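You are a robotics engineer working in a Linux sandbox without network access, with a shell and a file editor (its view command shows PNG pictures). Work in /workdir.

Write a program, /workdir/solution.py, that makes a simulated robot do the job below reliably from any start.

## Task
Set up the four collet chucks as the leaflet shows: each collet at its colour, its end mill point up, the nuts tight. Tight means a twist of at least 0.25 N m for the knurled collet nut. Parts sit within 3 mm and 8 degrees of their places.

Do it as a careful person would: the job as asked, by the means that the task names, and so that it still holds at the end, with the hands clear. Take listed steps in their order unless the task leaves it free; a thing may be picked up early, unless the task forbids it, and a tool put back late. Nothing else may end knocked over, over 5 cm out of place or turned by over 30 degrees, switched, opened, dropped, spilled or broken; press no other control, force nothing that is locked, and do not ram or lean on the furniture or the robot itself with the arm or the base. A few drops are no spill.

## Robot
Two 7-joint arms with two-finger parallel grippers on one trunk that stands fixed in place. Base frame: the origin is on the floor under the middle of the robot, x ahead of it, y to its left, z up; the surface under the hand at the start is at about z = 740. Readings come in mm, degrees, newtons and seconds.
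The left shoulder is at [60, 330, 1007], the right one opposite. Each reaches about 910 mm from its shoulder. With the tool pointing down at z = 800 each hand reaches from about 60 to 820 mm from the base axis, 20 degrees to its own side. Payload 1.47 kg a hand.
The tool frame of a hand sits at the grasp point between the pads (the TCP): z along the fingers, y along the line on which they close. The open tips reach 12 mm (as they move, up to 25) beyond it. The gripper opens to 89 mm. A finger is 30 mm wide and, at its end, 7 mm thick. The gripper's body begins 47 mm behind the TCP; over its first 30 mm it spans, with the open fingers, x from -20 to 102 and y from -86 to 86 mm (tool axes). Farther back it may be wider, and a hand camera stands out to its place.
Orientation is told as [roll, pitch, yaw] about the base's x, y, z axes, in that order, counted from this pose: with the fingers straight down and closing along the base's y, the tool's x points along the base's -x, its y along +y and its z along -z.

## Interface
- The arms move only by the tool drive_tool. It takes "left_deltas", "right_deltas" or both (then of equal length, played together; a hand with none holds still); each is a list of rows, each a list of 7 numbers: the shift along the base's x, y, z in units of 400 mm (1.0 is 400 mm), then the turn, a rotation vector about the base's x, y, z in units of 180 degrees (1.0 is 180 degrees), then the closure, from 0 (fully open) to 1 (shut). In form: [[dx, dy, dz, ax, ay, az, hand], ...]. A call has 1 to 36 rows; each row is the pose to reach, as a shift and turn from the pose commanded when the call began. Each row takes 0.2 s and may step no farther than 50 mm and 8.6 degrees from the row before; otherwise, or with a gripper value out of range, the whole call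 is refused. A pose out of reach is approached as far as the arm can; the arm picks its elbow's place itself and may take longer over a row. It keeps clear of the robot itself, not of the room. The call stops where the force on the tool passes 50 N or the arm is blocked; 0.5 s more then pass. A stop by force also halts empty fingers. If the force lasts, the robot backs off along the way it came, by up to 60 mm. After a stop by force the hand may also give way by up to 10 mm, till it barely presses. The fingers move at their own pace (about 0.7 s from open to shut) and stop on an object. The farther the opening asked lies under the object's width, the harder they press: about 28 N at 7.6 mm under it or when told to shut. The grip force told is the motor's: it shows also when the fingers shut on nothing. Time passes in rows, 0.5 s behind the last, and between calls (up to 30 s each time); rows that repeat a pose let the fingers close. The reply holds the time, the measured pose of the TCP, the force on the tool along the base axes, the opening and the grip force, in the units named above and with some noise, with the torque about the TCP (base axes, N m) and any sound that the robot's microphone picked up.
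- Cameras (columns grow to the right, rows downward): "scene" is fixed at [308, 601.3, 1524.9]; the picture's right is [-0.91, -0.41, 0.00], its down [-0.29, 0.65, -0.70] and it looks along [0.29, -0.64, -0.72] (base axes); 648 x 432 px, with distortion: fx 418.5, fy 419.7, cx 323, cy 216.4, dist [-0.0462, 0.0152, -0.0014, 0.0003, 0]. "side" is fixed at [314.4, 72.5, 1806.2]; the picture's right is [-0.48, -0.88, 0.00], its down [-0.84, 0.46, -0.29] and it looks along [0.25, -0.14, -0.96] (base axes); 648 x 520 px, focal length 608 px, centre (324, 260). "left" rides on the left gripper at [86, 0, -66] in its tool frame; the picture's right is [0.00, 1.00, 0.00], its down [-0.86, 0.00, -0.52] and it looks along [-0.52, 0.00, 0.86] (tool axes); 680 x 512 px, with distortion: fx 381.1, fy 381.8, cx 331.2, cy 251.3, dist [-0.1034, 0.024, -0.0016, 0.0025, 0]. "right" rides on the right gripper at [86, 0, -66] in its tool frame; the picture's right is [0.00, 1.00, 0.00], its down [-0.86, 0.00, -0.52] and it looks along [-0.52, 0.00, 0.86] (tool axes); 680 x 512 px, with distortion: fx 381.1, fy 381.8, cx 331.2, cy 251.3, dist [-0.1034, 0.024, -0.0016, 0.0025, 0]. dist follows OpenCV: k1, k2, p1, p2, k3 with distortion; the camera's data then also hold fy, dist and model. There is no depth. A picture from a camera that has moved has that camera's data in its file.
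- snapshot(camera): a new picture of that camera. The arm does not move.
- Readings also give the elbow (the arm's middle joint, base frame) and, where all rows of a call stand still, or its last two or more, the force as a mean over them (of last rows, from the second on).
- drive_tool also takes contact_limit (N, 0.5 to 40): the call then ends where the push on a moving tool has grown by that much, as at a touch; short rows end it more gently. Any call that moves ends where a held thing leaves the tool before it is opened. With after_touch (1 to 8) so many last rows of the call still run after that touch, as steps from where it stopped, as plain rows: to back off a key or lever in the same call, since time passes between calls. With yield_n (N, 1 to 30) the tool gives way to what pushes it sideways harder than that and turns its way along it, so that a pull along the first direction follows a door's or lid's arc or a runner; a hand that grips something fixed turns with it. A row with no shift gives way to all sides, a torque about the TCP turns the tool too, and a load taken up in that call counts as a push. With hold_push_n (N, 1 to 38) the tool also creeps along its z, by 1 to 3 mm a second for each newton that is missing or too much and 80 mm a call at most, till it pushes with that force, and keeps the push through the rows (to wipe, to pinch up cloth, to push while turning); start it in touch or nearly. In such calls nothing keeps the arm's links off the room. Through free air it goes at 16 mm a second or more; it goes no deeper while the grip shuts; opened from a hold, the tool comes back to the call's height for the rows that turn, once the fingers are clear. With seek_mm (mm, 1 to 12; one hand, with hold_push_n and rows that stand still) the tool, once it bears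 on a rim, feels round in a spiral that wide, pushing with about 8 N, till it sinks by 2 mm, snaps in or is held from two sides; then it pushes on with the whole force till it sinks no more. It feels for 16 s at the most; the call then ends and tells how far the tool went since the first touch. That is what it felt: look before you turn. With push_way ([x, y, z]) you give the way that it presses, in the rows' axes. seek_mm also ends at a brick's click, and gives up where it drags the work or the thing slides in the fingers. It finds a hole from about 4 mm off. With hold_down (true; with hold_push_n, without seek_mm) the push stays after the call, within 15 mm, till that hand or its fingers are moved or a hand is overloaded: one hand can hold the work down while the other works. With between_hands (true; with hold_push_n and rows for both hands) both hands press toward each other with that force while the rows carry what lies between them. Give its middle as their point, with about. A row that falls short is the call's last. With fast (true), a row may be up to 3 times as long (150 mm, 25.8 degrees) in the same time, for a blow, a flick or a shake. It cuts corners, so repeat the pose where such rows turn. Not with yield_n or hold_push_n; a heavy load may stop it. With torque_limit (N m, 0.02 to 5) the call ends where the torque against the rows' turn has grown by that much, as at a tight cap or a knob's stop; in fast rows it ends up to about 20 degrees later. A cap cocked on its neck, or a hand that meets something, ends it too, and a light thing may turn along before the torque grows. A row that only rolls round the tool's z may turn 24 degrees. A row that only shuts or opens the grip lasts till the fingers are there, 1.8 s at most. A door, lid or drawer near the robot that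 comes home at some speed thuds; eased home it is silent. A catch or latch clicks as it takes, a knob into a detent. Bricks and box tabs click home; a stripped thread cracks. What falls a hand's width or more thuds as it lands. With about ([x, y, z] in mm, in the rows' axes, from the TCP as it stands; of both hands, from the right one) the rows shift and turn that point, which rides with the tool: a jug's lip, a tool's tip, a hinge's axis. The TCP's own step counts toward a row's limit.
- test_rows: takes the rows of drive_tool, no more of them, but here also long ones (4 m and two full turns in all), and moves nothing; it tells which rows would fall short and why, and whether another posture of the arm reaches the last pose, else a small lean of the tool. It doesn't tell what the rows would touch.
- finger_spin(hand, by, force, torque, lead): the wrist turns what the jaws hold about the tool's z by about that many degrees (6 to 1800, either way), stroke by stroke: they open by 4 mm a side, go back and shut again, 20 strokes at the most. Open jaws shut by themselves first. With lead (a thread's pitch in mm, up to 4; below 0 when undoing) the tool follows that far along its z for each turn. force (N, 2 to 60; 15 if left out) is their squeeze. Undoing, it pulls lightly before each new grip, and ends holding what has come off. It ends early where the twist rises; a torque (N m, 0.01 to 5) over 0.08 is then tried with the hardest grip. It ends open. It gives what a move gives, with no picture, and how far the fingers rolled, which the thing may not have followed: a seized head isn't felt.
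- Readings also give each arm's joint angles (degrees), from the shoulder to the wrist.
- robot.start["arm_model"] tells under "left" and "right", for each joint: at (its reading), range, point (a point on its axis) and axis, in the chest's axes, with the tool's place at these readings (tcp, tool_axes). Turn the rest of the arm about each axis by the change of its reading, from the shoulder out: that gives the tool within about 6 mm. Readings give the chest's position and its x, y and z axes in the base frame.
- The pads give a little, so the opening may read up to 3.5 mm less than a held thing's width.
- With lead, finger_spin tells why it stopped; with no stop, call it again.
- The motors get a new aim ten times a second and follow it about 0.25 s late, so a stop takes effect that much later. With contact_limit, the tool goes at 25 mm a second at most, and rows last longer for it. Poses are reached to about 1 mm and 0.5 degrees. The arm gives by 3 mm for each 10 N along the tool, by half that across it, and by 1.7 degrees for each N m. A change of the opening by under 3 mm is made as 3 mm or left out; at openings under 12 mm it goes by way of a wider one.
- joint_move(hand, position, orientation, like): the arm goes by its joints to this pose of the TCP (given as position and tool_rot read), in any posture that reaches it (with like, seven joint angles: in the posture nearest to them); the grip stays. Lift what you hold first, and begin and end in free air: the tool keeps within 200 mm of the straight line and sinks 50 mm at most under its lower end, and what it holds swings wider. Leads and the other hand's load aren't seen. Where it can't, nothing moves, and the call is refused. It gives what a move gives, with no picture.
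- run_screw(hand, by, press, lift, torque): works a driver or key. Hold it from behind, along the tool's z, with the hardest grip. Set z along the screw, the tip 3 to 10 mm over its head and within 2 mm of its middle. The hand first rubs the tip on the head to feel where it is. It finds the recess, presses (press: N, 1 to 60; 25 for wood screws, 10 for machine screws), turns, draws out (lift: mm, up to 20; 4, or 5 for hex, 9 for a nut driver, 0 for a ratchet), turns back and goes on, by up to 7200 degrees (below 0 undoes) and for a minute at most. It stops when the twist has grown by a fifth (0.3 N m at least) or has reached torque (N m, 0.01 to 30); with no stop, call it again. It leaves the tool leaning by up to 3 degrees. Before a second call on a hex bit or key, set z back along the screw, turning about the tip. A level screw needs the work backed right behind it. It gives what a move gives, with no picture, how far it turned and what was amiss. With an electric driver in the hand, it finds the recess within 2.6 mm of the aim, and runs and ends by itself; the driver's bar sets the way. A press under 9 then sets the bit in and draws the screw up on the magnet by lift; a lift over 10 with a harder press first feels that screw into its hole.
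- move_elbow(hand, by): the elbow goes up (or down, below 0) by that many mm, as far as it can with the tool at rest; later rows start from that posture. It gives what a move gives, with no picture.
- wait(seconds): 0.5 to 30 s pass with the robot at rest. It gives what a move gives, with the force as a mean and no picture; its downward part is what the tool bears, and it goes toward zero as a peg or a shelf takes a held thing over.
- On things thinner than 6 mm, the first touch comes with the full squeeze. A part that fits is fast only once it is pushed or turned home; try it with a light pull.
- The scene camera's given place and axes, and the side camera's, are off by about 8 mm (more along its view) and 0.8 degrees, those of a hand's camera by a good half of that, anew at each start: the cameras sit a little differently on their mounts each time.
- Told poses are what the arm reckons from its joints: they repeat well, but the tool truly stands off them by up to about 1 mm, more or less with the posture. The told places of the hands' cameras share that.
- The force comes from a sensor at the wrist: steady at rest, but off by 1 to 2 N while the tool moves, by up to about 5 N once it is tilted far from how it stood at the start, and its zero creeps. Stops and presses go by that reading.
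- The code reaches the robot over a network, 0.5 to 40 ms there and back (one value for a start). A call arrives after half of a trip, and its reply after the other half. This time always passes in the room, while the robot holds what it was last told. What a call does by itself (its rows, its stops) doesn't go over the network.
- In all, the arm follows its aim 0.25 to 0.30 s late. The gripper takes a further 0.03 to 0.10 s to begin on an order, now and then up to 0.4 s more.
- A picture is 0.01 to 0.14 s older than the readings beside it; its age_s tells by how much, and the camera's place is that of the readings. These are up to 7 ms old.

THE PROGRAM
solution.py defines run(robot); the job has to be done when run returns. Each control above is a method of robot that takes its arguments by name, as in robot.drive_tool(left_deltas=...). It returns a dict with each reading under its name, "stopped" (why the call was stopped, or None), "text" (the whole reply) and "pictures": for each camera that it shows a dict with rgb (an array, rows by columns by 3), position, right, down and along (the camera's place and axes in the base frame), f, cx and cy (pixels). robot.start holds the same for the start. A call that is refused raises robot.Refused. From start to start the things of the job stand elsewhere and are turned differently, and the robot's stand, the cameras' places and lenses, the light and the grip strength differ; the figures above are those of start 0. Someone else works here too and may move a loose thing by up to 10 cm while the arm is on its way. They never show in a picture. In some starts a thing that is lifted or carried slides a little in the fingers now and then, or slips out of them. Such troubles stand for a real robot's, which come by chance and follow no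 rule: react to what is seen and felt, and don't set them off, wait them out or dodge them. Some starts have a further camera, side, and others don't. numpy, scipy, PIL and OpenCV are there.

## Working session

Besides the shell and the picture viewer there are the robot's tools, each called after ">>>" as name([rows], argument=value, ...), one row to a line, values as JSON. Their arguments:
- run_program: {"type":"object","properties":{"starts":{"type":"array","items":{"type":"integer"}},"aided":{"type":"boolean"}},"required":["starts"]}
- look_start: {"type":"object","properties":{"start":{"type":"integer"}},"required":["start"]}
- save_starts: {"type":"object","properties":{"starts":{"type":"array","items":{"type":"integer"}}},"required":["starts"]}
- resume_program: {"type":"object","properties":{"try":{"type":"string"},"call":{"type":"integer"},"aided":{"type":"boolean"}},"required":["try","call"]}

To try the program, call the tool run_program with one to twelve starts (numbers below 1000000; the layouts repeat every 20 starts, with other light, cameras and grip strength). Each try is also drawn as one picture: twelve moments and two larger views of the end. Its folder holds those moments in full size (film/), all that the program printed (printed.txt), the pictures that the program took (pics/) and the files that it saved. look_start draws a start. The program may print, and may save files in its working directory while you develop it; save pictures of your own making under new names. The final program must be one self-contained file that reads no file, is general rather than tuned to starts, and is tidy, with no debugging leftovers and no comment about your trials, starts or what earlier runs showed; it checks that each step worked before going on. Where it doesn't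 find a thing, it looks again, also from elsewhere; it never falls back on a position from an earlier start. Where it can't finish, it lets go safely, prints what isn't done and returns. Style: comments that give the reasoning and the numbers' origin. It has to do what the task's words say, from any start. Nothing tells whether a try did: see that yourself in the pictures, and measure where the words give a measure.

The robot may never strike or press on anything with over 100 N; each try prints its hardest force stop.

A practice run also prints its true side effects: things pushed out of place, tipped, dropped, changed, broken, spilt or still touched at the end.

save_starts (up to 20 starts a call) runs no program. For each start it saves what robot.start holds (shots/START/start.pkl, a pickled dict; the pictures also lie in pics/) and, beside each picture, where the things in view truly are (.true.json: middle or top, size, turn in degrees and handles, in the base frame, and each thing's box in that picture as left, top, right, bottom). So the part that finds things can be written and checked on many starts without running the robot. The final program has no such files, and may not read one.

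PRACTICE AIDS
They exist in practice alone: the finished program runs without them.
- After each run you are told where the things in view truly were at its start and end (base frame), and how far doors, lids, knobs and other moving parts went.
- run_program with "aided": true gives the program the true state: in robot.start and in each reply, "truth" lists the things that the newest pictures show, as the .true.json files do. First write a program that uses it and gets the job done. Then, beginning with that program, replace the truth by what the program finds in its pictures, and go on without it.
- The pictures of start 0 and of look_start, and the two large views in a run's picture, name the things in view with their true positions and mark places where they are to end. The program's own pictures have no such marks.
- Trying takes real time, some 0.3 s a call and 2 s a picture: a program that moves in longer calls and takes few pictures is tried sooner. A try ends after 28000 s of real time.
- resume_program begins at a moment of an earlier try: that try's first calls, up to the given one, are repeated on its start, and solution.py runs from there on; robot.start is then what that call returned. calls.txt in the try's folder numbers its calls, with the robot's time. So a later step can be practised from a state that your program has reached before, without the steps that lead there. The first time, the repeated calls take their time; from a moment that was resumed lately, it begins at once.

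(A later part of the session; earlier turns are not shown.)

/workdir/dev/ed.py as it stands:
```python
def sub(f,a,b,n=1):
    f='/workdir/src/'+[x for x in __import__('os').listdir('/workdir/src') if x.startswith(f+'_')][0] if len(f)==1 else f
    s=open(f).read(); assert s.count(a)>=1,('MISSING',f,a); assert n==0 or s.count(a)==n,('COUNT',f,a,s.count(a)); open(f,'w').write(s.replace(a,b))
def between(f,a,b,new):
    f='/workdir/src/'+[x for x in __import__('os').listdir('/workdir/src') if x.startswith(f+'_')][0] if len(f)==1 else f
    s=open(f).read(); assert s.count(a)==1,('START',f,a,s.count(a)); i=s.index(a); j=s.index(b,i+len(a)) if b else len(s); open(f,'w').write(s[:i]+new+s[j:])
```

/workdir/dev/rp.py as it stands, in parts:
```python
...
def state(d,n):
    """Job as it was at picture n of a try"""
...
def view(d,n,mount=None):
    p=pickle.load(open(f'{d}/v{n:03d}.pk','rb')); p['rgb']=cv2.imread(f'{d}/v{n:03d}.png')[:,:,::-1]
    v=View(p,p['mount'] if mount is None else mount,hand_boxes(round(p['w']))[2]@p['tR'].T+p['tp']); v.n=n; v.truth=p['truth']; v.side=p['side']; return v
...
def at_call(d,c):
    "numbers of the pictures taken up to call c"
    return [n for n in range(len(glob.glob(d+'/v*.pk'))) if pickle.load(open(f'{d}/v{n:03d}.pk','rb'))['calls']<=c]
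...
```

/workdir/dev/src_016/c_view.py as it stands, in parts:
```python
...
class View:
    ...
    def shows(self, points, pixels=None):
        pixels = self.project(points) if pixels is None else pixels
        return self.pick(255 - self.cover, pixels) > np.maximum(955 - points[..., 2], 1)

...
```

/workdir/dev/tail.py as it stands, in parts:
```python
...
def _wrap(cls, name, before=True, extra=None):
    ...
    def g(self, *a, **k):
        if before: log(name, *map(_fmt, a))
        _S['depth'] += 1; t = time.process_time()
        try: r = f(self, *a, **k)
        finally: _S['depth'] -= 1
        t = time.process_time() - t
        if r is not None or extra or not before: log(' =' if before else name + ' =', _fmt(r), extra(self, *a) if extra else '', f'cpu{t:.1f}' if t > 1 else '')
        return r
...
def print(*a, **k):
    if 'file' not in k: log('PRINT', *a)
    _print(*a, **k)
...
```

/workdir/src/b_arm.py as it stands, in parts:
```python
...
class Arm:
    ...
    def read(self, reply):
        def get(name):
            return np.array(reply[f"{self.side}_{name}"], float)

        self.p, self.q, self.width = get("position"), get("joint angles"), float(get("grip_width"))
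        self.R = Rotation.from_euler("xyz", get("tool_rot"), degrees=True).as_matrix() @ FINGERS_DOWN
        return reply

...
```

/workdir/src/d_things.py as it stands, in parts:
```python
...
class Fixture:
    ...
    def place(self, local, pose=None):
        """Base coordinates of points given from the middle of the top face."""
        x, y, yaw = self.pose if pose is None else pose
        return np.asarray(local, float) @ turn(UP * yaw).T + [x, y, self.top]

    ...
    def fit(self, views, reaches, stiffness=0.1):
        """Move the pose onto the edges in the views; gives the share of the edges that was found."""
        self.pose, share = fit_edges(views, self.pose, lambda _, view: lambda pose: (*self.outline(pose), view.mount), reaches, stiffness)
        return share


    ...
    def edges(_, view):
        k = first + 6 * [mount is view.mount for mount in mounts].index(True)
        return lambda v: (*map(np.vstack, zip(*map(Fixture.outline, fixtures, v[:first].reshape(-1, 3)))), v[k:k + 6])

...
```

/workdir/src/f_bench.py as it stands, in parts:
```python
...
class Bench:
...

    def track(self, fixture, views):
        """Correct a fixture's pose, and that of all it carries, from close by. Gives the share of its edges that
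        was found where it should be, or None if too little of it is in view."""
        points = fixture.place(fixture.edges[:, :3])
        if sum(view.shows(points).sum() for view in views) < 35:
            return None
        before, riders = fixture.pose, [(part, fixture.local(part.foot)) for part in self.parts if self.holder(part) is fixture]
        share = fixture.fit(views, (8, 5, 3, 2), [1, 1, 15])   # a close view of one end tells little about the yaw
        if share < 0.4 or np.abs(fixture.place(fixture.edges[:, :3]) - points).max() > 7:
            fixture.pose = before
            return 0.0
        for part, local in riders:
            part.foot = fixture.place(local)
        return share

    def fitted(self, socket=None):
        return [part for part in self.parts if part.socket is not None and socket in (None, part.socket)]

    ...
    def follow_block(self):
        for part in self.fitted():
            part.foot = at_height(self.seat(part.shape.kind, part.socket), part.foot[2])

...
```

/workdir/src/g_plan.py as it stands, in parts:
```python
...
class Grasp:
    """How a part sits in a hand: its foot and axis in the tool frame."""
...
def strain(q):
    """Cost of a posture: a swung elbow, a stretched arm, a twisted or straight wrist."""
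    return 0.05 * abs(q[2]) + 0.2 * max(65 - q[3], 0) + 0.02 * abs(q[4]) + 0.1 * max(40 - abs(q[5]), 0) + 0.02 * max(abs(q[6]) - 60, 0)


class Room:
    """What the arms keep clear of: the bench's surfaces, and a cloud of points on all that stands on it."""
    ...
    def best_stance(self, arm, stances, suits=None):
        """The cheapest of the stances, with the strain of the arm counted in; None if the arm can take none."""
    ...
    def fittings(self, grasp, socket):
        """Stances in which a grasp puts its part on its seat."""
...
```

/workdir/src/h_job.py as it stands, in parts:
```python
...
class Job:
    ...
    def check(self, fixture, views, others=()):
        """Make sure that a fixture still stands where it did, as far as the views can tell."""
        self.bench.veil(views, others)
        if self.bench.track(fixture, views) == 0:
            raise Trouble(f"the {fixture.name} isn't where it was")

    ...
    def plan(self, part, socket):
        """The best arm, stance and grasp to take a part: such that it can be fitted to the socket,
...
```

```bash
cd /workdir && cat src/c_view.py dev/tail.py dev/mk.sh dev/lg.sh
```

```text
# ---------------------------------------------------------------- pictures

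# Colours as (log R/G, log B/G) with their spread; these ratios hardly change with the light.
TINTS = {"red": (0.82, -0.09, 0.22), "yellow": (0.17, -1.0, 0.22), "green": (-0.55, -0.42, 0.15),
         "blue": (-0.37, 0.47, 0.22), "gold": (0.2, -0.7, 0.22), "wood": (0.26, -0.25, 0.12),
         "mat": (-0.24, -0.1, 0.12), "grey": (0.01, -0.02, 0.12)}


class View:
    """A hand camera's picture without distortion, and where it was taken from."""

    BORDER = 36  # the corners move out this far when the distortion is taken away

    def __init__(self, picture, mount, hand):
        """mount: the camera's shared correction (shift, turn). hand: the corners of the hand's boxes."""
        self.mount = mount
        self.told_place = np.array(picture["position"], float)
        self.told_axes = Rotation.from_matrix(np.array([picture[k] for k in ("right", "down", "along")], float).T).as_matrix()
        lens = np.array([[picture["f"], 0, picture["cx"]], [0, picture.get("fy", picture["f"]), picture["cy"]], [0, 0, 1]], float)
        self.lens = lens.copy()
        self.lens[:2, 2] += self.BORDER
        height, width = picture["rgb"].shape[:2]
        size = (width + 2 * self.BORDER, height + 2 * self.BORDER)
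        u, v = cv2.initUndistortRectifyMap(lens, np.array(picture.get("dist", [0.0] * 5), float), None, self.lens, size, cv2.CV_32FC1)
        rgb = cv2.remap(np.asarray(picture["rgb"], np.uint8), u, v, cv2.INTER_CUBIC, borderMode=cv2.BORDER_REPLICATE)
        # Logarithms make an edge on a black nut count as much as one on a bright face; 12 counts damp the grain.
        logs = np.log(cv2.GaussianBlur(rgb.astype(np.float32), (0, 0), 0.7) + 12)
        self.logs = np.round((logs - 2.4) * 79).astype(np.uint8)
        self.free = np.uint8(255) * ((u > 2) & (u < width - 3) & (v > 2) & (v < height - 3))
        for corners in hand:
            self.paint(self.free, corners, 0)
        self.free = cv2.erode(self.free, np.ones((7, 7), np.uint8))
        self.cover, self.maps = 255 - self.free, {}

    def pose(self, mount=None):
        mount = self.mount if mount is None else mount
        return self.told_place + self.told_axes @ mount[:3], self.told_axes @ turn(mount[3:])

    def project(self, points, mount=None):
        place, axes = self.pose(mount)
        lens = self.lens @ axes.T
        image = points.reshape(-1, 3) @ lens.T.astype(points.dtype) - (lens @ place).astype(points.dtype)
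        return (image[:, :2] / np.maximum(image[:, 2:], 1e-3)).reshape(*points.shape[:-1], 2)

    def plane(self, corner, z, cell):
        """The mapping from a level raster, with rows along x and columns along y, to the picture."""
        place, axes = self.pose()
        return self.lens @ axes.T @ np.c_[cell * LEFT, cell * AHEAD, np.r_[corner, z] - place]

    @staticmethod
    def pick(image, pixels):
        """The image's values at (column, row) pairs; 0 outside."""
        pixels = np.clip(pixels, -9, 9999).astype(np.float32)
        values = cv2.remap(image, pixels.reshape(-1, pixels.shape[-2], 2), None, cv2.INTER_LINEAR)
        return values.reshape(pixels.shape[:-1] + image.shape[2:]).astype(np.float32)

    def paint(self, image, points, value):
        """Fill the outline of a convex thing in the image."""
        place, axes = self.pose()
        points = points[(points - place) @ axes[:, 2] > 5]
        if len(points) > 2:
            cv2.fillConvexPoly(image, cv2.convexHull(np.round(self.project(points)).astype(np.int32)), value)

    def hide_behind(self, solids):
        """Note for each pixel the height (in mm over 700) under which these convex things hide others."""
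        cover = np.zeros_like(self.free)
        for points in sorted(solids, key=lambda points: points[:, 2].max()):
            self.paint(cover, points, min(round(points[:, 2].max()) - 701, 255))
        self.cover = np.maximum(cover, 255 - self.free)

    def shows(self, points, pixels=None):
        pixels = self.project(points) if pixels is None else pixels
        return self.pick(255 - self.cover, pixels) > np.maximum(955 - points[..., 2], 1)

    def likeness(self, colour):
        """Map (0 to 255) of how much each pixel looks like a colour, like "dark" or "bright" metal,
        or "foreign", which is anything but mat and wood."""
        if colour == "foreign":
            return 255 - np.maximum(self.likeness("mat"), self.likeness("wood"))
        if colour not in self.maps:
            logs = self.logs.astype(np.float32) / 79
            red, blue = logs[..., 0] - logs[..., 1], logs[..., 2] - logs[..., 1]
            r, b, spread = TINTS.get(colour, TINTS["grey"])
            value = np.exp(-0.5 * np.square((np.square(red - r) + np.square(blue - b)) / spread ** 2 / 2))
            if colour not in TINTS:
                # The green mat is the yardstick for brightness.
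                mat = (self.likeness("mat") > 128) & (self.free > 0)
                light = logs[..., 1] - (np.median(logs[..., 1][mat]) if mat.sum() > 5000 else 2.45)
                value = ramp(-light, 0.2, 0.7) * np.maximum(value, ramp(-light, 1.0, 1.3)) if colour == "dark" \
                    else ramp(light, -0.15, 0.3) * value
            self.maps[colour] = np.uint8(255 * value)
        return self.maps[colour]

    def edge_field(self, blur):
        """Edge directions as doubled angles (cos, sin), from -127 to 127: plain texture averages out."""
        if blur not in self.maps:
            logs = self.logs.astype(np.float32) / 79
            gx, gy = cv2.Scharr(logs, -1, 1, 0) / 32, cv2.Scharr(logs, -1, 0, 1) / 32
            xx, yy, xy = (cv2.GaussianBlur(cv2.transform(g, np.full((1, 3), 1 / 3)), (0, 0), 0.7) for g in (gx * gx, gy * gy, gx * gy))
            field = np.dstack([xx - yy, 2 * xy]) / (xx + yy + 0.04 ** 2)[..., None]  # slopes under 4 % a pixel are faint
            self.maps[blur] = np.uint8(128.5 + 127 * cv2.GaussianBlur(field, (0, 0), blur))
        return self.maps[blur]

    def find_edges(self, pixels, along, reach):
        """For pixels on a model's edges: the nearest clear edge across each, within reach (pixels).
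        Gives the edge's pixel, the direction across it and a weight (0 where there is none)."""
        across = along @ np.array([[0.0, 1.0], [-1.0, 0.0]])
        steps = np.arange(-reach - 1.5, reach + 1.51, 0.5)
        line = pixels[:, None] + steps[:, None] * across[:, None]
        profile = sum(self.pick(self.logs, line + k * along[:, None]) for k in (-1.2, 0, 1.2)) / (3 * 79)
        slope = np.sqrt(np.mean(np.square(profile[:, 3:] - profile[:, :-3]), axis=2)) / 1.5
        steps = steps[:-3] + 0.75
        peaks = (slope[:, 1:-1] >= slope[:, :-2]) & (slope[:, 1:-1] > slope[:, 2:])
        merit = peaks * np.sqrt(slope[:, 1:-1]) * np.exp(-0.5 * (steps[1:-1] / reach) ** 2)
        rows, best = np.arange(len(pixels)), merit.argmax(1) + 1
        before, top, after = (slope[rows, best + k] for k in (-1, 0, 1))
        offset = steps[best] + np.clip(0.25 * (before - after) / np.minimum(before - 2 * top + after, -1e-9), -0.5, 0.5)
        found = pixels + offset[:, None] * across
        weight = ramp(top, 0.015, 0.06) * (merit.max(1) > 0) * (self.pick(self.free, found) > 250)
        return found, across, weight


def fit_edges(views, values, edges, reaches, stiffness):
    """Move a model onto the edges in the pictures.
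    edges(values, view) gives a function of the values and the camera's mount: the seen points and their tangents.
    stiffness holds each value to where it began (pixels a unit). Also gives the share of points that met an edge."""
    start, values = np.array(values, float), np.array(values, float)
    stiffness = np.broadcast_to(stiffness, start.shape) ** 2
    for reach in reaches:
        rows, gaps, weights = [], [], []
        for view in views:
            model = edges(values, view)
            points, tangents, mount = model(values)
            pixels = view.project(points, mount)
            seen = view.shows(points, pixels)
            if np.sum(seen) < 4:
                continue
            along = unit(view.project(points + 0.1 * tangents, mount) - pixels + 1e-9)
            found, across, weight = view.find_edges(pixels[seen], along[seen], reach)

            def gap(changed):
                moved, _, mount = model(changed)
                return np.sum((view.project(moved[seen], mount) - found) * across, axis=1)

            gaps.append(gap(values))
            rows.append(np.array([(gap(values + 0.01 * step) - gaps[-1]) / 0.01 for step in np.eye(len(values))]).T)
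            weights.append(weight)
        if not rows:
            return values, 0.0
        rows, gaps, weights = np.vstack(rows), np.concatenate(gaps), np.concatenate(weights)
        change = np.zeros(len(values))
        for _ in range(4):
            trust = weights / (1 + ((gaps + rows @ change) / (0.4 * reach)) ** 2)
            change = -np.linalg.solve(rows.T @ (trust[:, None] * rows) + np.diag(stiffness),
                                      rows.T @ (trust * gaps) + stiffness * (values - start))
        values += change
    return values, float(np.mean(weights * (np.abs(gaps + rows @ change) < 1.2)))


# ================= development logging
import pickle, time, traceback, os
DROP_RATE, DROP_MAX, DROP_KIND = 0.0, 6, dict(chuck=0.5, collet=1, mill=1.3, nut=0.8)
np.set_printoptions(precision=1, suppress=True, linewidth=220)
cv2.setNumThreads(1)
_LOG = open('log.txt', 'w'); _S = dict(depth=0, n=0, calls=0, clock=0, truth=[], t0=time.time(), job=None)
_NM = {'collet chuck':'chuck','knurled collet nut':'nut','six millimetre end mill':'red mill','eight millimetre end mill':'yellow mill','ten millimetre end mill':'green mill','twelve millimetre end mill':'blue mill'}
def log(*a): print(f"{_S['calls']:4d} {_S['clock']:6.1f} " + ' ' * _S['depth'], *a, file=_LOG, flush=True)
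def _tilt(p): return round(math.degrees(math.acos(np.clip(p.axis[2], -1, 1))))
def _true(p):
    t = [t for t in _S['truth'] if _NM.get(t['name'], t['name']) == p.name]
    if not t: return ''
    t = min(t, key=lambda t: np.linalg.norm(p.middle() - t['centre'])); return f" err{p.middle() - t['centre']} T{t['tilt']}"
def _fmt(x):
    if isinstance(x, Part): return f"<{x.name} {x.middle()} t{_tilt(x)} s{x.score:.2f}{'!' * x.sure}>"
    if isinstance(x, Arm): return x.side
    if isinstance(x, Stance): return f"[c{x.cost:.1f} {x.p} z{(x.R[:,2]*10).round().astype(int)} q{None if x.q is None else x.q.round().astype(int)}]"
    if isinstance(x, Grasp): return f"G({x.part.name} foot{x.foot} ax{x.axis*57.3} o{x.opening})"
    if isinstance(x, Fixture): return f"{x.name}{x.pose}"
    if isinstance(x, View): return f"v{x.n}"
    if isinstance(x, (list, tuple)): return '(' + ' '.join(_fmt(y) for y in x[:5]) + ')'
    if isinstance(x, (float, np.floating)): return f"{x:.2f}"
    return str(x)
def _wrap(cls, name, before=True, extra=None):
    f = getattr(cls, name)
    def g(self, *a, **k):
        if before: log(name, *map(_fmt, a))
        _S['depth'] += 1; t = time.process_time()
        try: r = f(self, *a, **k)
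        finally: _S['depth'] -= 1
        t = time.process_time() - t
        if r is not None or extra or not before: log(' =' if before else name + ' =', _fmt(r), extra(self, *a) if extra else '', f'cpu{t:.1f}' if t > 1 else '')
        return r
    setattr(cls, name, g)
for _n in ('survey', 'inspect', 'drag', 'take', 'set_down', 'put_in', 'lower', 'plan', 'park', 'tighten'): _wrap(Job, _n)
_wrap(Job, 'advance'); _wrap(Job, 'confirm')
_wrap(Job, 'calibrate', extra=lambda s, a: f"{[a.mount for a in s.arms]} {_fmt(s.bench.fixtures['block'])} true{[(t['centre'],t['yaw']) for t in _S['truth'] if 'block' in t['name']]}")
_wrap(Job, 'check_hold', False, lambda s, a, v: _fmt(a.grasp) + _true(a.grasp.carried(a.p, a.R)))
_wrap(Job, 'find_keys', False, lambda s, a: f"proud {s.proud(a):.1f} q{a.q.round()}")
_wrap(Job, 'close_on', False, lambda s, a, p, *_: f"w{a.width} off{a.p - p}")
_wrap(Job, 'height_seen', False, lambda s, a, p, *k: f"mark {_S.get('mark'):.2f}" + _true(p))
_wrap(Job, 'let_go', False)
_wrap(Job, 'bring_block', False, lambda s: f"stretch {stretch(s.bench.fixtures['block'], s.bench.fixtures['block'].pose, s.arms):.0f} moved {s.bench.fixtures['block'].pose - s.block_home}")
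_wrap(Bench, 'track', False, lambda s, f, v: _fmt(f))
_wrap(Bench, 'locate', False, lambda s, n, v: _fmt(s.fixtures.get(n)))
_cal = calibrate
def calibrate(*a):
    r = _cal(*a); log(f'calibrate = {r:.2f}'); return r
_wrap(Bench, 'measure', False, lambda s, v: f"{s.low} {s.high}")
_wrap(Bench, 'take_stock', False, lambda s, *a: ' '.join(_fmt(p) for p in s.parts if not p.sure) + f" | weakest {min([p.score for p in s.parts if p.sure and p.socket is None] or [9]):.2f} missing {dict(s.missing())}")
_slide = Bench.slide
def _sl(self, part, views, reach, *a):
    f = part.foot; r = _slide(self, part, views, reach, *a); _S['mark'] = r
    if reach == 4.5: log('lastlook', f'{r:.2f}', part.foot - f, _true(part))
    return r
Bench.slide = _sl
_shoot = Job.shoot
class _Spy:
    def __init__(s, r): s.r = r; s.start = r.start; s.Refused = r.Refused
    def __getattr__(s, n):
        def f(**k):
            try: r = getattr(s.r, n)(**k)
            except s.Refused as e: _S['calls'] += 1; log('REFUSED', n, str(e)[:300], k if n == 'joint_move' else ''); raise
            _S['calls'] += 1; _S['clock'] = r.get('clock', _S['clock'])
            if n == 'snapshot': _S['pic'] = r['pictures'][k['camera']]; _S['truth'] = r.get('truth') or []; return r
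            h = k.get('hand') or ('left' if 'left_deltas' in k else 'right'); q = np.array(r[h + '_joint angles'])
            opts = {a: b for a, b in k.items() if a in ('contact_limit', 'hold_push_n', 'seek_mm', 'torque_limit', 'by')}
            if n == 'joint_move' and np.abs(q - k["like"]).max() > 16: log('posture off', (q - k['like']).round(), np.array(k['like']).round())
            if r['stopped'] or 'hold_push_n' in k or n == 'finger_spin':
                log(n, opts, r[h + '_position'], 'F', r[h + '_force'], 'M', r[h + '_moment'], 'w', r[h + '_grip_width'], str(r['stopped'])[-110:], r.get('fingers rolled', ''), q.round() if n == 'finger_spin' else '')
            odd = {a: b for a, b in r.items() if not a.startswith(('left_', 'right_', 'chest')) and a not in ('clock', 'text', 'stopped', 'pictures', 'truth', 'fingers rolled', 'strokes', 'stops so far') and not a.startswith(('hardest', 'stopped')) and 'joints allow' not in a}
            if odd: log('ODD', str(odd)[:300])
            return r
        return f
def _sh(self, arm):
    v = _shoot(self, arm); v.n = _S['n']; _S['n'] += 1; pic = dict(_S['pic']); rgb = pic.pop('rgb')
    cv2.imwrite(f'v{v.n:03d}.png', np.asarray(rgb)[:, :, ::-1]); b = self.bench
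    pic.update(tp=arm.p, tR=arm.R, w=arm.width, truth=_S['truth'], side=arm.side, q=arm.q, mount=arm.mount.copy(), calls=_S['calls'],
               grasp=arm.grasp and (arm.grasp.part.name, arm.grasp.foot, arm.grasp.axis, arm.grasp.width, arm.grasp.opening),
               fixtures={n: f.pose for n, f in b.fixtures.items()}, parts=[(p.name, p.foot, p.axis, p.score, p.sure, p.socket) for p in b.parts])
    pickle.dump(pic, open(f'v{v.n:03d}.pk', 'wb'))
    if b.mat.any() and not os.path.exists('bench.pk'): pickle.dump((b.low, b.high, b.mat, b.leaflet), open('bench.pk', 'wb'))
    return v
Job.shoot = _sh
_print = print
def print(*a, **k):
    if 'file' not in k: log('PRINT', *a)
    _print(*a, **k)
DROP = float(os.environ.get('DROP', 0)) or DROP_RATE
_rng = np.random.default_rng(); _travel = Job.travel
def _tr(self, arm, stance, opening=None):
    if arm.grasp and _S.get('drops', 0) < DROP_MAX and _rng.random() < DROP * DROP_KIND[arm.grasp.part.shape.kind]:
        _S['drops'] = _S.get('drops', 0) + 1
        start, postures, end = Room(self.bench).route(arm, stance, 0); share = _rng.uniform(-0.3, 1.0)
        self.parked.discard(arm)
        if share > 0:
            if np.linalg.norm(start.above - arm.p) > 5: arm.move(start.above)
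            arm.swing(arm.q + share * (postures[0] - arm.q))
        log('DROP', _fmt(arm.grasp.carried(arm.p, arm.R)))
        g, arm.grasp = arm.grasp, None; arm.grip(min(g.width + 5, 89)); arm.grip(min(g.width + 30, 89))
        raise Trouble('dropped on purpose')
    return _travel(self, arm, stance, opening)
Job.travel = _tr
def run(robot):
    pickle.dump({k: v for k, v in robot.start.items() if k != 'pictures'}, open('start.pk', 'wb'))
    try: Job(_Spy(robot)).run()
    except Exception: log(traceback.format_exc()); raise
    finally:
        import resource
        log('END real', round(time.time() - _S['t0']), 'cpu', round(time.process_time()), 'MB', resource.getrusage(0).ru_maxrss // 1000, 'pictures', _S['n'])
#!/bin/bash
cd /workdir; cat src/[a-h]_*.py "$@" > solution.py; python3 -m py_compile solution.py
#!/bin/bash
# lg.sh RUN START FROM TO [width]: log lines by call number
awk -v a=$3 -v b=$4 '$1>=a && $1<=b' /workdir/runs/$1_start$2/log.txt | grep -v "ODD\|posture off\|park \|locate =\|advance \|= True\| take \|bring_block\|put_in\|survey" | sed 's/l changed by as much.*/touch/; s/; the commanded pose.*//; s/ {.hand.*//; s/  */ /g; s/\[ /[/g; s/= None //; s/\. / /g; s/\.\]/]/g' | cut -d' ' -f2,4- | cut -c1-${5:-190}
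```

```bash
cd /workdir && grep -h "finger_spin" runs/019_start*/log.txt | sed 's/.* w [0-9.]* //' | sed 's/\[.*//' | sed 's/[0-9.-]* *$//' | sort | uniq -c | sort -rn | head -20; grep -n "can't bring" runs/019_start112/log.txt; cat dev/rp.py; df -h /workdir | tail -1; du -sh runs
```

```text
     38 the twist at the wrist rose to the torque asked for 
     38 None 
      1 it turns too hard, or the strokes slip, at about 0.48 N m 
209: 288  469.8  PRINT collet for the blue socket: the right arm can't bring the collet to its socket; looking again
exec(open('/workdir/dev/v1.py').read())
class Rb: pass
def state(d,n):
    """Job as it was at picture n of a try"""
    r=Rb(); r.start=pickle.load(open(f'{d}/start.pk','rb')); J=Job(r); B=J.bench
    p=pickle.load(open(f'{d}/v{n:03d}.pk','rb'))
    if os.path.exists(f'{d}/bench.pk') and p['fixtures']: B.low,B.high,B.mat,B.leaflet=pickle.load(open(f'{d}/bench.pk','rb'))
    B.fixtures={k:Fixture(k,v) for k,v in p['fixtures'].items()}
    for name,foot,axis,score,sure,socket in p['parts']:
        q=Part(name,B.shapes[name],foot,axis); q.score,q.sure,q.socket=score,sure,socket; B.parts.append(q)
    a=J.arms[p['side']=='right']; a.p,a.R,a.q,a.width=p['tp'],p['tR'],p['q'],p['w']; a.aim_p,a.aim_R=a.p,a.R; a.mount[:]=p['mount']
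    if p['grasp']:
        name,foot,axis,w,o=p['grasp']; a.grasp=Grasp(Part(name,B.shapes[name],foot,axis),foot,axis,w,o)
    return J,B,a,p
def view(d,n,mount=None):
    p=pickle.load(open(f'{d}/v{n:03d}.pk','rb')); p['rgb']=cv2.imread(f'{d}/v{n:03d}.png')[:,:,::-1]
    v=View(p,p['mount'] if mount is None else mount,hand_boxes(round(p['w']))[2]@p['tR'].T+p['tp']); v.n=n; v.truth=p['truth']; v.side=p['side']; return v
def pics(d,ns,nc=4,s=0.5):
    sheet([label(cv2.resize(cv2.imread(f'{d}/v{n:03d}.png'),None,fx=s,fy=s,interpolation=cv2.INTER_AREA),str(n)) for n in ns],nc)
def at_call(d,c):
    "numbers of the pictures taken up to call c"
    return [n for n in range(len(glob.glob(d+'/v*.pk'))) if pickle.load(open(f'{d}/v{n:03d}.pk','rb'))['calls']<=c]
def overlay(d,n,B=None,s=1.0):
    v=view(d,n); B=B or state(d,n)[1]; im=rgb(v)
    for p in B.parts:
        a,f=p.shape.facing(v,p.foot,p.axis); P=p.foot+p.shape.edges[a][:,:3]@f
        if (p.foot-v.pose()[0])@v.pose()[1][:,2]>20:
            for q in v.project(P): cv2.circle(im,(int(np.clip(q[0],-9,999)),int(np.clip(q[1],-9,999))),1,(0,255,255),-1)
    return label(cv2.resize(im[36:-36,36:-36],None,fx=s,fy=s,interpolation=cv2.INTER_AREA),str(n))
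/dev/vda        252G  6.5G   75G   8% /
4.9G	runs
```

```bash
cd /workdir && sed -n 198,216p runs/019_start112/log.txt | cut -c1-260; grep -n "too hard" -B8 -A22 runs/019_start108/log.txt | cut -c1-240
```

```text
 279  453.1      track = 0.93 block[585.5  90.4   9.5] 
 279  453.1     height_seen = -0.18 mark 0.55 err[-0.9 -0.9 -0.2] T0 
 279  453.1  advance collet 3
 279  453.1   plan <blue collet [ 636.1 -264.3  763. ] t0 s1.04!> 3
 279  453.1    = (right [c3.6 [ 634.3 -261.5  795.4] z[  1  -2 -10] q[ 11  25   0 107 -20  44  81]] G(blue collet foot[-9.6 -0.  48.6] ax[ 14.8   0.  -55.3] o45.4))  cpu3.7
 279  453.1   take right [c3.6 [ 634.3 -261.5  795.4] z[  1  -2 -10] q[ 11  25   0 107 -20  44  81]] G(blue collet foot[-9.6 -0.  48.6] ax[ 14.8   0.  -55.3] o45.4)
 279  453.1    park left
 284  463.6    track = 0.83 tray[ 635.9 -230.7   90. ] 
 284  463.6    lastlook 0.76 [-0.3  0.6  0. ]  err[ 0.7 -0.1  0. ] T0
 287  468.4    close_on = None w25.2 off[-0.1 -0.4  0.3] 
 288  469.8   put_in right 3
 288  469.8  PRINT collet for the blue socket: the right arm can't bring the collet to its socket; looking again
 288  469.8  set_down right
 291  476.4   drive_tool {'contact_limit': 4.0} [363.5, -64.9, 789.9] F [-0.6, -0.1, 0.0] M [0.04, -0.14, 0.01] w 25.2 l changed by as much as was asked; the commanded pose now lies on the row's line, as far along as the tool got  
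 293  479.1   let_go = <blue collet [365.  -67.7 757.2] t0 s0.00>  
 293  479.1  survey 0
 303  490.8   posture off [ 25.  -0. -25.  -0.  -0.   0.  -0.] [  6.  -1.   0. 135. -75.  51. 111.]
 312  499.4   park right
 324  513.9   posture off [ 18.   0. -18.  -0.   1.   0.  -0.] [ -9.   1.   0. 131.  -0.  18.   0.]
447- 662 1434.6      track = 1.00 block[558.5 157.5  18.1] 
448- 662 1434.6     height_seen = 3.92 mark 0.52 err[67.3 21.   3.9] T0 
449- 662 1434.6  advance nut 3
450- 662 1434.6   tighten 3
451- 662 1434.6    park right
452- 669 1444.6    track = 0.97 block[558.3 157.6  18. ] 
453- 672 1450.4    close_on = None w41.6 off[-0.1  0.4 -0.4] 
454- 673 1517.2    finger_spin {'by': 1800} [657.6, 191.1, 877.3] F [-0.7, 0.9, 0.7] M [-0.13, -0.12, -0.01] w 62.5 None 1120.0 [ -13.   38.   35.   86.  -23.   64. -160.]
455: 674 1587.2    finger_spin {'by': 1800} [658.8, 190.9, 877.8] F [-0.7, 0.7, 0.7] M [-0.1, -0.12, -0.02] w 63.2 it turns too hard, or the strokes slip, at about 0.48 N m 675.0 [  -9.   36.   29.   86.  -19.   63. -133.]
456- 676 1588.2     track = 0.96 block[557.4 157.9  18. ] 
457- 676 1588.2    height_seen = -0.03 mark 0.51 err[66.3 21.4 -0. ] T0 
458- 680 1597.9    close_on = None w41.6 off[-0.6 -0.1 -0.1] 
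459- 681 1672.0    finger_spin {'by': -1400} [657.8, 190.7, 884.9] F [-1.0, 0.2, 0.3] M [-0.02, -0.16, -0.01] w 62.5 None -841.0 [ 31.  34. -23.  86.  14.  62. 158.]
460- 683 1673.7  PRINT nut for the blue socket: the blue nut didn't come down tight; looking again
461- 683 1673.7  survey 0
462- 693 1686.0   posture off [ 19.   0. -19.  -0.   1.   0.  -0.] [ -9.   1.   0. 131.   0.  18.  -0.]
463- 700 1691.5   park left
464- 715 1708.0   posture off [ 25.  -0. -25.  -0.  -0.   0.  -0.] [  6.  -1.   0. 135. -75.  51. 111.]
465- 724 1716.9   locate = 0.82 block[557.9 157.7  18. ] 
466- 724 1716.9   locate = 0.79 tray[ 632.1 -221.6   91.5] 
467- 724 1716.9   locate = 0.75 rack[610.9 389.8  92.2] 
468- 724 1716.9   take_stock = None  | weakest 0.00 missing {} 
469- 724 1716.9  bring_block = None stretch 614 moved [-0.3 -0.2 -0.1] 
470- 724 1716.9  advance nut 3
471- 724 1716.9   plan <nut [657.3 190.4 861. ] t0 s0.00!> 3
472- 724 1716.9    = (left [c1.3 [657.3 190.4 879.6] z[  0   0 -10] q[ 13  30   0  83   0  68 -13]] G(nut foot[ 0.   0.  29.7] ax[  0.    0.  -57.3] o62))  
473- 724 1716.9   take left [c1.3 [657.3 190.4 879.6] z[  0   0 -10] q[ 13  30   0  83   0  68 -13]] G(nut foot[ 0.   0.  29.7] ax[  0.    0.  -57.3] o62)
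474- 724 1716.9    park right
475- 730 1726.2    track = 0.96 block[558.2 158.   18. ] 
476- 730 1726.2    lastlook 0.37 [-1.3  1.2  0. ]  err[65.3 22.9 -0. ] T0
477- 733 1731.0    close_on = None w40.9 off[ 0.3 -0.2 -0.1] 
```

```bash
cd /workdir && cat dev/v1.py | head -20; cat > dev/x1.py <<'E'
exec(open('/workdir/dev/rp.py').read())
d='runs/019_start112'; n=at_call(d,284)[-1]
J,B,a,p=state(d,n)
part=[q for q in B.parts if q.name=='blue collet'][0]
pl=J.plan(part,3); arm,st,g=pl
print(st.p,g.foot,g.axis*57.3)
room=Room(B,part)
for dx in (-1,0,1):
  for dz in (-1,0,1):
    g2=Grasp(part,g.foot+[dx,0,dz],g.axis,g.width,g.opening)
    f=room.fittings(g2,3); s=room.best_stance(arm,f)
    print(dx,dz,len(f),s and (round(s.cost,1),s.q.round()))
E
python3 dev/x1.py
```

```text
import sys,pickle,glob,time,os
for f in ('a_head','b_arm','c_view','d_things','e_parts','f_bench','g_plan','h_job'):
    if os.path.exists(f'/workdir/src/{f}.py'): exec(compile(open(f'/workdir/src/{f}.py').read(),f,'exec'))
np.set_printoptions(precision=2,suppress=True,linewidth=200)
def load(f,mount=None):
    p=pickle.load(open(f,'rb'))
    v=View(p,np.zeros(6) if mount is None else mount,hand_boxes(p['w'])[2]@p['tR'].T+p['tp'])
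    v.name=f.split('/')[-1][:-4]; v.tp,v.tR,v.w,v.truth=p['tp'],p['tR'],p['w'],p['truth']
    return v
def rgb(v,g=0.75): return (255*(np.clip(np.exp(v.logs/79+2.4)-12,0,255)/255)**g).astype(np.uint8)[:,:,::-1].copy()
def sheet(ims,nc,out='dev/v.png'):
    H=max(i.shape[0] for i in ims); W=max(i.shape[1] for i in ims); nr=-(-len(ims)//nc); M=np.zeros((H*nr,W*nc,3),np.uint8)
    for k,i in enumerate(ims):
        if i.ndim==2: i=np.dstack([i]*3)
        M[k//nc*H:k//nc*H+i.shape[0],k%nc*W:k%nc*W+i.shape[1]]=i
    cv2.imwrite(out,M)
NAMES={'collet chuck':'chuck','knurled collet nut':'nut','six millimetre end mill':'red mill','eight millimetre end mill':'yellow mill','ten millimetre end mill':'green mill','twelve millimetre end mill':'blue mill'}
def nm(t): return NAMES.get(t['name'],t['name'])
def scene(d,tags):
    M=pickle.load(open('dev/cal.pk','rb'))[d]; fx=[Fixture(n,M[n]) for n in('block','tray','rack')]
[ 634.31 -261.49  795.41] [-9.57 -0.   48.59] [ 14.83   0.   -55.35]
-1 -1 24 (np.float64(7.8), array([34., 58.,  0., 40.,  1., 67., -5.]))
-1 0 24 (np.float64(7.0), array([34., 58.,  0., 40.,  1., 67., -5.]))
-1 1 24 (np.float64(6.2), array([34., 58.,  0., 40.,  1., 67., -5.]))
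0 -1 24 (np.float64(7.5), array([34., 58.,  0., 41.,  1., 66., -5.]))
0 0 24 (np.float64(6.8), array([34., 58.,  0., 41.,  1., 66., -5.]))
0 1 24 (np.float64(5.9), array([34., 57.,  0., 41.,  1., 66., -5.]))
1 -1 24 (np.float64(7.3), array([34., 57.,  0., 42.,  1., 66., -5.]))
1 0 24 (np.float64(6.6), array([34., 57.,  0., 42.,  1., 66., -5.]))
1 1 24 (np.float64(5.5), array([34., 56.,  0., 43.,  1., 65., -5.]))
```

```bash
cd /workdir && cat dev/ed.py && cp -r src dev/src_019 && cat > dev/x2.py <<'E'
exec(open('dev/ed.py').read())
sub('g','''    """Cost of a posture: a swung elbow, a stretched arm, a twisted or straight wrist."""
    return 0.05 * abs(q[2]) + 0.2 * max(65 - q[3], 0) + 0.02 * abs(q[4]) + 0.1 * max(40 - abs(q[5]), 0) + 0.02 * max(abs(q[6]) - 60, 0)''',
'''    """Cost of a posture: a swung elbow, a twisted or straight wrist, and a stretched arm, the more so with no reach left for corrections."""
    return (0.05 * abs(q[2]) + 0.02 * abs(q[4]) + 0.1 * max(40 - abs(q[5]), 0) + 0.02 * max(abs(q[6]) - 60, 0)
            + 0.2 * max(65 - q[3], 0) + 1.5 * max(48 - q[3], 0))''')
between('f','    def track(self, fixture, views):','    def fitted(self','''    def unmoved(self, fixture, views):
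        """Whether a fixture stands where it did, as far as the views can tell. The block, where a millimetre counts,
        is also given the pose that they show, which takes the arm's own small errors in."""
        points, before = fixture.place(fixture.edges[:, :3]), fixture.pose
        if sum(view.shows(points).sum() for view in views) < 35:
            return True
        share = fixture.fit(views, (8, 5, 3, 2), [1, 1, 15])   # a close view of one end tells little about the yaw
        unmoved = share > 0.4 and np.abs(fixture.place(fixture.edges[:, :3]) - points).max() < 7
        if not unmoved or fixture.name != "block":
            fixture.pose = before
        self.follow_block()
        return unmoved

''')
sub('h','''        if self.bench.track(fixture, views) == 0:''','''        if not self.bench.unmoved(fixture, views):''')
sub('dev/tail.py',"_wrap(Bench, 'track', False","_wrap(Bench, 'unmoved', False")
E
python3 dev/x2.py; grep -n "def fitted" -B16 src/f_bench.py | head -30
```

```text
def sub(f,a,b,n=1):
    f='/workdir/src/'+[x for x in __import__('os').listdir('/workdir/src') if x.startswith(f+'_')][0] if len(f)==1 else f
    s=open(f).read(); assert s.count(a)>=1,('MISSING',f,a); assert n==0 or s.count(a)==n,('COUNT',f,a,s.count(a)); open(f,'w').write(s.replace(a,b))
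def between(f,a,b,new):
    f='/workdir/src/'+[x for x in __import__('os').listdir('/workdir/src') if x.startswith(f+'_')][0] if len(f)==1 else f
    s=open(f).read(); assert s.count(a)==1,('START',f,a,s.count(a)); i=s.index(a); j=s.index(b,i+len(a)) if b else len(s); open(f,'w').write(s[:i]+new+s[j:])
96-        return next((shift for shift in shifts if not np.all(np.abs(rack.local(points + shift)[:, :2]) < [rack.length + 5, rack.width + 5], axis=1).any()),
97-                    np.zeros(3))
98-
99-    def unmoved(self, fixture, views):
100-        """Whether a fixture stands where it did, as far as the views can tell. The block, where a millimetre counts,
101-        is also given the pose that they show, which takes the arm's own small errors in."""
102-        points, before = fixture.place(fixture.edges[:, :3]), fixture.pose
103-        if sum(view.shows(points).sum() for view in views) < 35:
104-            return True
105-        share = fixture.fit(views, (8, 5, 3, 2), [1, 1, 15])   # a close view of one end tells little about the yaw
106-        unmoved = share > 0.4 and np.abs(fixture.place(fixture.edges[:, :3]) - points).max() < 7
107-        if not unmoved or fixture.name != "block":
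108-            fixture.pose = before
109-        self.follow_block()
110-        return unmoved
111-
112:    def fitted(self, socket=None):
```

```bash
cd /workdir && grep -h "seek_mm" runs/019_start*/log.txt runs/018_start*/log.txt | cut -c1-330 | sed 's/drive_tool.*4} //' | head -24; grep -h "ODD" runs/019_start*/log.txt | sed 's/.*ODD//' | sed 's/[0-9.-]\+/N/g' | sort | uniq -c | sort -rn | head -20
```

```text
 257  398.0     [482.7, 111.9, 918.9] F [1.0, 0.4, 0.6] M [-0.02, 0.12, -0.01] w 5.9 3 (right hand): it sank and bears again, or is held from two sides; the commanded pose is now the measured one  
 262  406.0     [482.1, 112.6, 919.7] F [0.7, 0.3, 0.4] M [-0.06, 0.08, -0.01] w 5.9 3 (right hand): it sank and bears again, or is held from two sides; the commanded pose is now the measured one  
 267  429.9     [485.9, 111.2, 892.8] F [0.9, 0.7, 1.2] M [-0.12, 0.16, -0.02] w 5.9 3 (right hand): it sank and bears again, or is held from two sides; the commanded pose is now the measured one  
 265  417.2     [462.2, -10.1, 892.5] F [0.0, -0.4, 0.4] M [0.04, 0.02, 0.01] w 6.0 3 (right hand): it sank and bears again, or is held from two sides; the commanded pose is now the measured one  
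 297  475.7     [601.6, -34.8, 907.1] F [-3.9, -2.2, 4.4] M [-0.03, 0.19, 0.02] w 10.0 None  
 252  387.7     [462.8, -13.1, 917.3] F [-0.5, -1.5, -0.9] M [-0.01, 0.11, 0.02] w 6.0 3 (right hand): it sank and bears again, or is held from two sides; the commanded pose is now the measured one  
 257  397.4     [464.1, -11.9, 892.7] F [0.9, 0.3, 1.1] M [0.03, 0.07, 0.02] w 6.0 3 (right hand): it sank and bears again, or is held from two sides; the commanded pose is now the measured one  
 309  465.2     [667.9, -70.7, 919.4] F [0.5, -0.4, 0.8] M [0.06, 0.09, 0.03] w 12.0 3 (right hand): it sank and bears again, or is held from two sides; the commanded pose is now the measured one  
 277  450.4     [453.2, 126.7, 918.5] F [-0.7, -0.7, 0.2] M [0.05, -0.17, 0.02] w 5.9 3 (right hand): it sank and bears again, or is held from two sides; the commanded pose is now the measured one  
 282  471.2     [452.5, 124.8, 918.6] F [0.2, 1.8, 5.6] M [0.22, -0.09, 0.04] w 5.9 None  
 287  487.7     [453.9, 125.6, 917.1] F [-0.9, 0.0, 0.7] M [0.07, -0.1, 0.01] w 5.9 3 (right hand): it sank and bears again, or is held from two sides; the commanded pose is now the measured one  
 274  451.5     [636.6, 111.6, 899.9] F [2.3, -1.2, 4.6] M [-0.11, -0.04, 0.01] w 7.9 None  
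 313  515.6     [511.3, 45.4, 916.4] F [-2.3, 1.3, 4.6] M [0.09, 0.17, 0.0] w 11.9 None  
 385  616.6     [481.5, 71.2, 893.0] F [-0.5, -0.6, 1.6] M [0.11, -0.14, -0.02] w 6.0 3 (right hand): it sank and bears again, or is held from two sides; the commanded pose is now the measured one  
 267  433.8     [572.5, 144.1, 894.8] F [-0.1, 0.4, 0.6] M [-0.11, -0.07, -0.09] w 6.0 3 (right hand): it sank and bears again, or is held from two sides; the commanded pose is now the measured one  
 508  801.3     [590.3, 76.7, 897.5] F [0.4, -0.4, 0.4] M [0.04, 0.04, 0.0] w 8.0 3 (right hand): it sank and bears again, or is held from two sides; the commanded pose is now the measured one  
 525  826.5     [606.2, 9.5, 907.7] F [0.2, -0.3, 0.2] M [0.04, -0.01, -0.01] w 10.0 3 (right hand): it sank and bears again, or is held from two sides; the commanded pose is now the measured one  
 288  478.3     [656.6, 14.2, 919.0] F [0.8, 0.0, 1.3] M [-0.06, 0.05, -0.03] w 6.1 3 (right hand): it sank and bears again, or is held from two sides; the commanded pose is now the measured one  
 293  490.9     [656.5, 14.5, 918.5] F [1.0, -0.2, 1.4] M [0.01, 0.04, 0.0] w 6.1 3 (right hand): it sank and bears again, or is held from two sides; the commanded pose is now the measured one  
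 298  503.4     [656.9, 14.0, 916.8] F [0.7, 0.3, 1.1] M [-0.07, 0.0, -0.02] w 6.1 3 (right hand): it sank and bears again, or is held from two sides; the commanded pose is now the measured one  
 440  715.4     [665.9, 225.8, 945.4] F [1.7, -0.3, -0.3] M [-0.15, 0.1, -0.13] w 12.0  3 (left hand): it sank and bears again, or is held from two sides; the commanded pose is now the measured one  
 445  729.1     [675.5, 219.6, 895.6] F [0.2, -0.3, 5.6] M [-0.15, 0.19, -0.13] w 12.0 None  
 251  394.8     [473.8, 31.5, 882.6] F [-0.1, 0.4, 0.2] M [-0.02, -0.02, 0.0] w 24.4 3 (right hand): it sank and bears again, or is held from two sides; the commanded pose is now the measured one  
 284  450.7     [605.0, 56.9, 920.4] F [0.8, -0.6, 0.4] M [0.05, -0.05, 0.01] w 6.0 3 (right hand): it sank and bears again, or is held from two sides; the commanded pose is now the measured one  
     26  {'the right tool went since the first touch': [N, N, N]}
      2  {'the left tool went since the first touch': [N, N, N]}
```

```bash
cd /workdir && dev/lg.sh 019 108 733 800 220 | head -40; grep -n "finger_spin" runs/019_start108/calls.txt | cut -c1-200 | tail -8
```

```text
733 close_on w40.9 off[0.3 -0.2 -0.1] 
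737 lower left 3 [c0.0 [658.3 190.3 879.5] z[0 0 -10] q[13 29 0 78 0 73 -14]]
738 check_hold G(nut foot[-0.4 -0 29.5] ax[0 0 -57.3] o62) err[67.2 21.8 84.6] T0 
738 track = 0.98 block[557.2 158 18 ] 
740 drive_tool {'contact_limit': 4.0} [657.6, 191.2, 879.7] F [-1.5, 1.1, -4.9] M [0.02, -0.13, -0.02] w 40.3 touch
742 let_go = <nut [657.3 191.4 861.2] t0 s0.00> 
742 confirm left <nut [657.3 191.4 861.2] t0 s0.00> 3 4.00
743 track = 0.99 block[558.2 157.9 18 ] 
743 height_seen = 3.69 mark 0.43 err[67 21.4 3.7] T0 
743 tighten 3
746 track = 0.94 block[558.2 158.2 18 ] 
749 close_on w41.6 off[0.1 0 -0.8] 
750 finger_spin {'by': 1800} [658.1, 190.9, 876.1] F [-0.4, 0.5, 0.5] M [-0.05, -0.06, -0.01] w 62.5 None 1120.0 [-14 37 35 87 -23 63 -161]
751 finger_spin {'by': 1800} [656.8, 190.2, 877.4] F [-0.8, 0.7, -0.1] M [-0.08, -0.13, -0.02] w 63.2 None 720.0 [-13 37 34 87 -22 63 -159]
752 finger_spin {'by': 1800} [657.5, 189.6, 877.4] F [-1.0, 0.5, 0.1] M [-0.07, -0.15, -0.01] w 62.8 None 720.0 [-13 37 34 87 -22 63 -158]
753 finger_spin {'by': 1800} [657.8, 191.3, 877.5] F [-0.8, 0.7, 0.4] M [-0.09, -0.12, -0.01] w 62.5 the twist at the wrist rose to the torque asked for 182.0 [5 32 10 88 -5 59 -29]
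755 track = 0.99 block[558.5 158 18 ] 
755 height_seen = 1.43 mark 0.38 err[67.3 21.5 1.4] T0 
758 PRINT The red chuck is set up.
758 PRINT The yellow chuck is set up.
758 PRINT The green chuck is set up.
758 PRINT The blue chuck is set up.
758 END real 4127 cpu 118 MB 343 pictures 188
633:633 1386.0 s finger_spin
673:673 1517.2 s finger_spin
674:674 1587.2 s finger_spin
681:681 1672.0 s finger_spin
750:750 1824.7 s finger_spin
751:751 1885.1 s finger_spin
752:752 1945.3 s finger_spin
753:753 1984.5 s finger_spin
```

```bash
cd /workdir && for s in runs/019_start*; do echo $s; grep -A6 "finger_spin" $s/log.txt | grep "finger_spin\|height_seen" | sed 's/.*finger_spin.*w [0-9.]* /S /; s/the twist at the wrist rose to the torque asked for/T/; s/.*height_seen = /H /' | sed 's/\[ *[-0-9.]* *[-0-9.]* *\([-0-9.]*\) *[-0-9.]* *[-0-9.]* *[-0-9.]* *\([-0-9.]*\)\]/q3=\1 q7=\2/; s/mark.*err\[[^]]* \([-0-9.]*\) *\]/e\1/' | tr '\n' ' ' | sed 's/T0/\n/g'; echo; done 2>&1 | cut -c1-200 | grep -v '^ *$'
```

```text
runs/019_start100
S None 1000.0 q3=-14. q7=163. S T 113.0 q3=-6. q7=122. H -0.21 mark 0.57 errq3=-0.2 q7= 
  S T 1099.0 q3=-17. q7=147. H 0.41 mark 0.57 errq3=0.4 q7= 
  S T 1078.0 q3=-8. q7=84. H 0.26 mark 0.39 errq3=0.3 q7= 
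  S None 1000.0 q3=-19. q7=156. S T 99.0 q3=-3. q7=71. H -0.10 mark 0.39 errq3=-0.1 q7= 
runs/019_start102
S None 1010.0 q3=-2. q7=160. S T 84.0 q3=6. q7=91. H 0.02 mark 0.51 errq3=0. q7= 
  S None 1000.0 q3=-11. q7=156. S T 84.0 q3=0. q7=83. H 0.09 mark 0.50 errq3=0.1 q7= 
  S None 1030.0 q3=-20. q7=162. S T 63.0 q3=-2. q7=68. H 0.61 mark 0.50 errq3=0.6 q7= 
  S None 1020.0 q3=-22. q7=163. S T 90.0 q3=-9. q7=91. H 0.98 mark 0.48 errq3=1. q7= 
runs/019_start105
S None 1000.0 q3=-2. q7=154. S T 527.0 q3=-34. q7=114. H -0.31 mark 0.60 errq3=-0.3 q7= 
  S None 1030.0 q3=-12. q7=160. S T 249.0 q3=7. q7=38. H -0.03 mark 0.42 errq3=-0. q7= 
  S None 1030.0 q3=-20. q7=166. S T 209.0 q3=1. q7=54. H 0.34 mark 0.47 errq3=0.3 q7= 
  S None 1040.0 q3=-22. q7=156. S T 221.0 q3=2. q7=28. H -0.55 mark 0.38 errq3=-0.5 q7= 
runs/019_start108
S None 990.0 q3=-11. q7=162. S T 500.0 q3=-6. q7=133. H 0.75 mark 0.60 errq3=0.7 q7= 
  S None 1060.0 q3=-19. q7=166. S None 710.0 q3=-16. q7=156. S T 629.0 q3=1. q7=69. H -0.61 mark 0.41 errq3=-0.6 q7= 
  S None 1120.0 q3=36. q7=-173. S T 259.0 q3=26. q7=-116. H 0.28 mark 0.46 errq3=0.3 q7= 
  S None 1120.0 q3=35. q7=-160. S it turns too hard, or the strokes slip, at about 0.48 N m 675.0 q3=29. q7=-133. H -0.03 mark 0.51 errq3=-0. q7= 
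  S None -841.0 q3=-23. q7=158. S None 1120.0 q3=35. q7=-161. S None 720.0 q3=34. q7=-159. S None 720.0 q3=34. q7=-158. S T 182.0 q3=10. q7=-29. H 1.43 mark 0.38 errq3=1.4 q7= 
runs/019_start109
S None 1100.0 q3=33. q7=-161. S None 306.0 q3=14. q7=-60. S T 8.0 q3=16. q7=-69. H -0.53 mark 0.47 errq3=-0.5 q7= 
  S None 1140.0 q3=38. q7=-163. S T 2.0 q3=8. q7=-2. H -0.30 mark 0.46 errq3=-0.3 q7= 
  S None 1060.0 q3=-20. q7=165. S T 91.0 q3=-6. q7=90. H 1.68 mark 0.54 errq3=1.7 q7= 
  S None 1090.0 q3=-37. q7=175. S T 552.0 q3=-0. q7=22. H -0.59 mark 0.48 errq3=-0.6 q7= 
runs/019_start112
S None 1010.0 q3=-35. q7=175. S T 111.0 q3=-22. q7=134. H -0.66 mark 0.59 errq3=-0.7 q7= 
  S None 1050.0 q3=-18. q7=158. S T 204.0 q3=8. q7=24. H -1.21 mark 0.42 errq3=-1.2 q7= 
  S None 1110.0 q3=38. q7=-163. S T 37.0 q3=4. q7=19. H 0.90 mark 0.44 errq3=0.9 q7= 
  S T 1080.0 q3=27. q7=-127. H -0.82 mark 0.45 errq3=-0.8 q7= 
runs/019_start114
S None 1030.0 q3=-20. q7=164. S T 251.0 q3=9. q7=11. H 1.21 mark 0.50 errq3=1.2 q7= 
  S T 1104.0 q3=-13. q7=110. H 0.43 mark 0.44 errq3=0.4 q7= 
  S T 1089.0 q3=-17. q7=126. H 1.79 mark 0.38 errq3=1.8 q7= 
runs/019_start115
S None 1020.0 q3=30. q7=-158. S T 207.0 q3=8. q7=-25. H 0.61 mark 0.50 errq3=0.6 q7= 
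  S None 1010.0 q3=31. q7=-152. S T 134.0 q3=13. q7=-56. H 0.52 mark 0.45 errq3=0.5 q7= 
  S None 1010.0 q3=32. q7=-159. S T 110.0 q3=20. q7=-95. H -0.11 mark 0.45 errq3=-0.1 q7= 
runs/019_start116
S None 1120.0 q3=-22. q7=163. S T 49.0 q3=0. q7=46. H -0.62 mark 0.49 errq3=-0.6 q7= 
  S None 1060.0 q3=-18. q7=167. S T 52.0 q3=12. q7=8. H 0.59 mark 0.34 errq3=0.6 q7= 
  S None 1030.0 q3=-8. q7=160. S T 210.0 q3=10. q7=41. H -0.83 mark 0.45 errq3=-0.8 q7= 
  S None 1030.0 q3=5. q7=153. S T 281.0 q3=19. q7=18. H 0.94 mark 0.44 errq3=0.9 q7= 
runs/019_start117
S None 980.0 q3=9. q7=156. S T 182.0 q3=16. q7=17. H -0.61 mark 0.49 errq3=-0.6 q7= 
  S None 1090.0 q3=-8. q7=160. S T 41.0 q3=16. q7=-14. H -0.44 mark 0.33 errq3=-0.4 q7= 
  S None 1090.0 q3=-19. q7=171. S T 278.0 q3=-0. q7=76. H -0.10 mark 0.48 errq3=-0.1 q7= 
  S T 1078.0 q3=-16. q7=139. H 1.04 mark 0.38 errq3=1. q7= 
```

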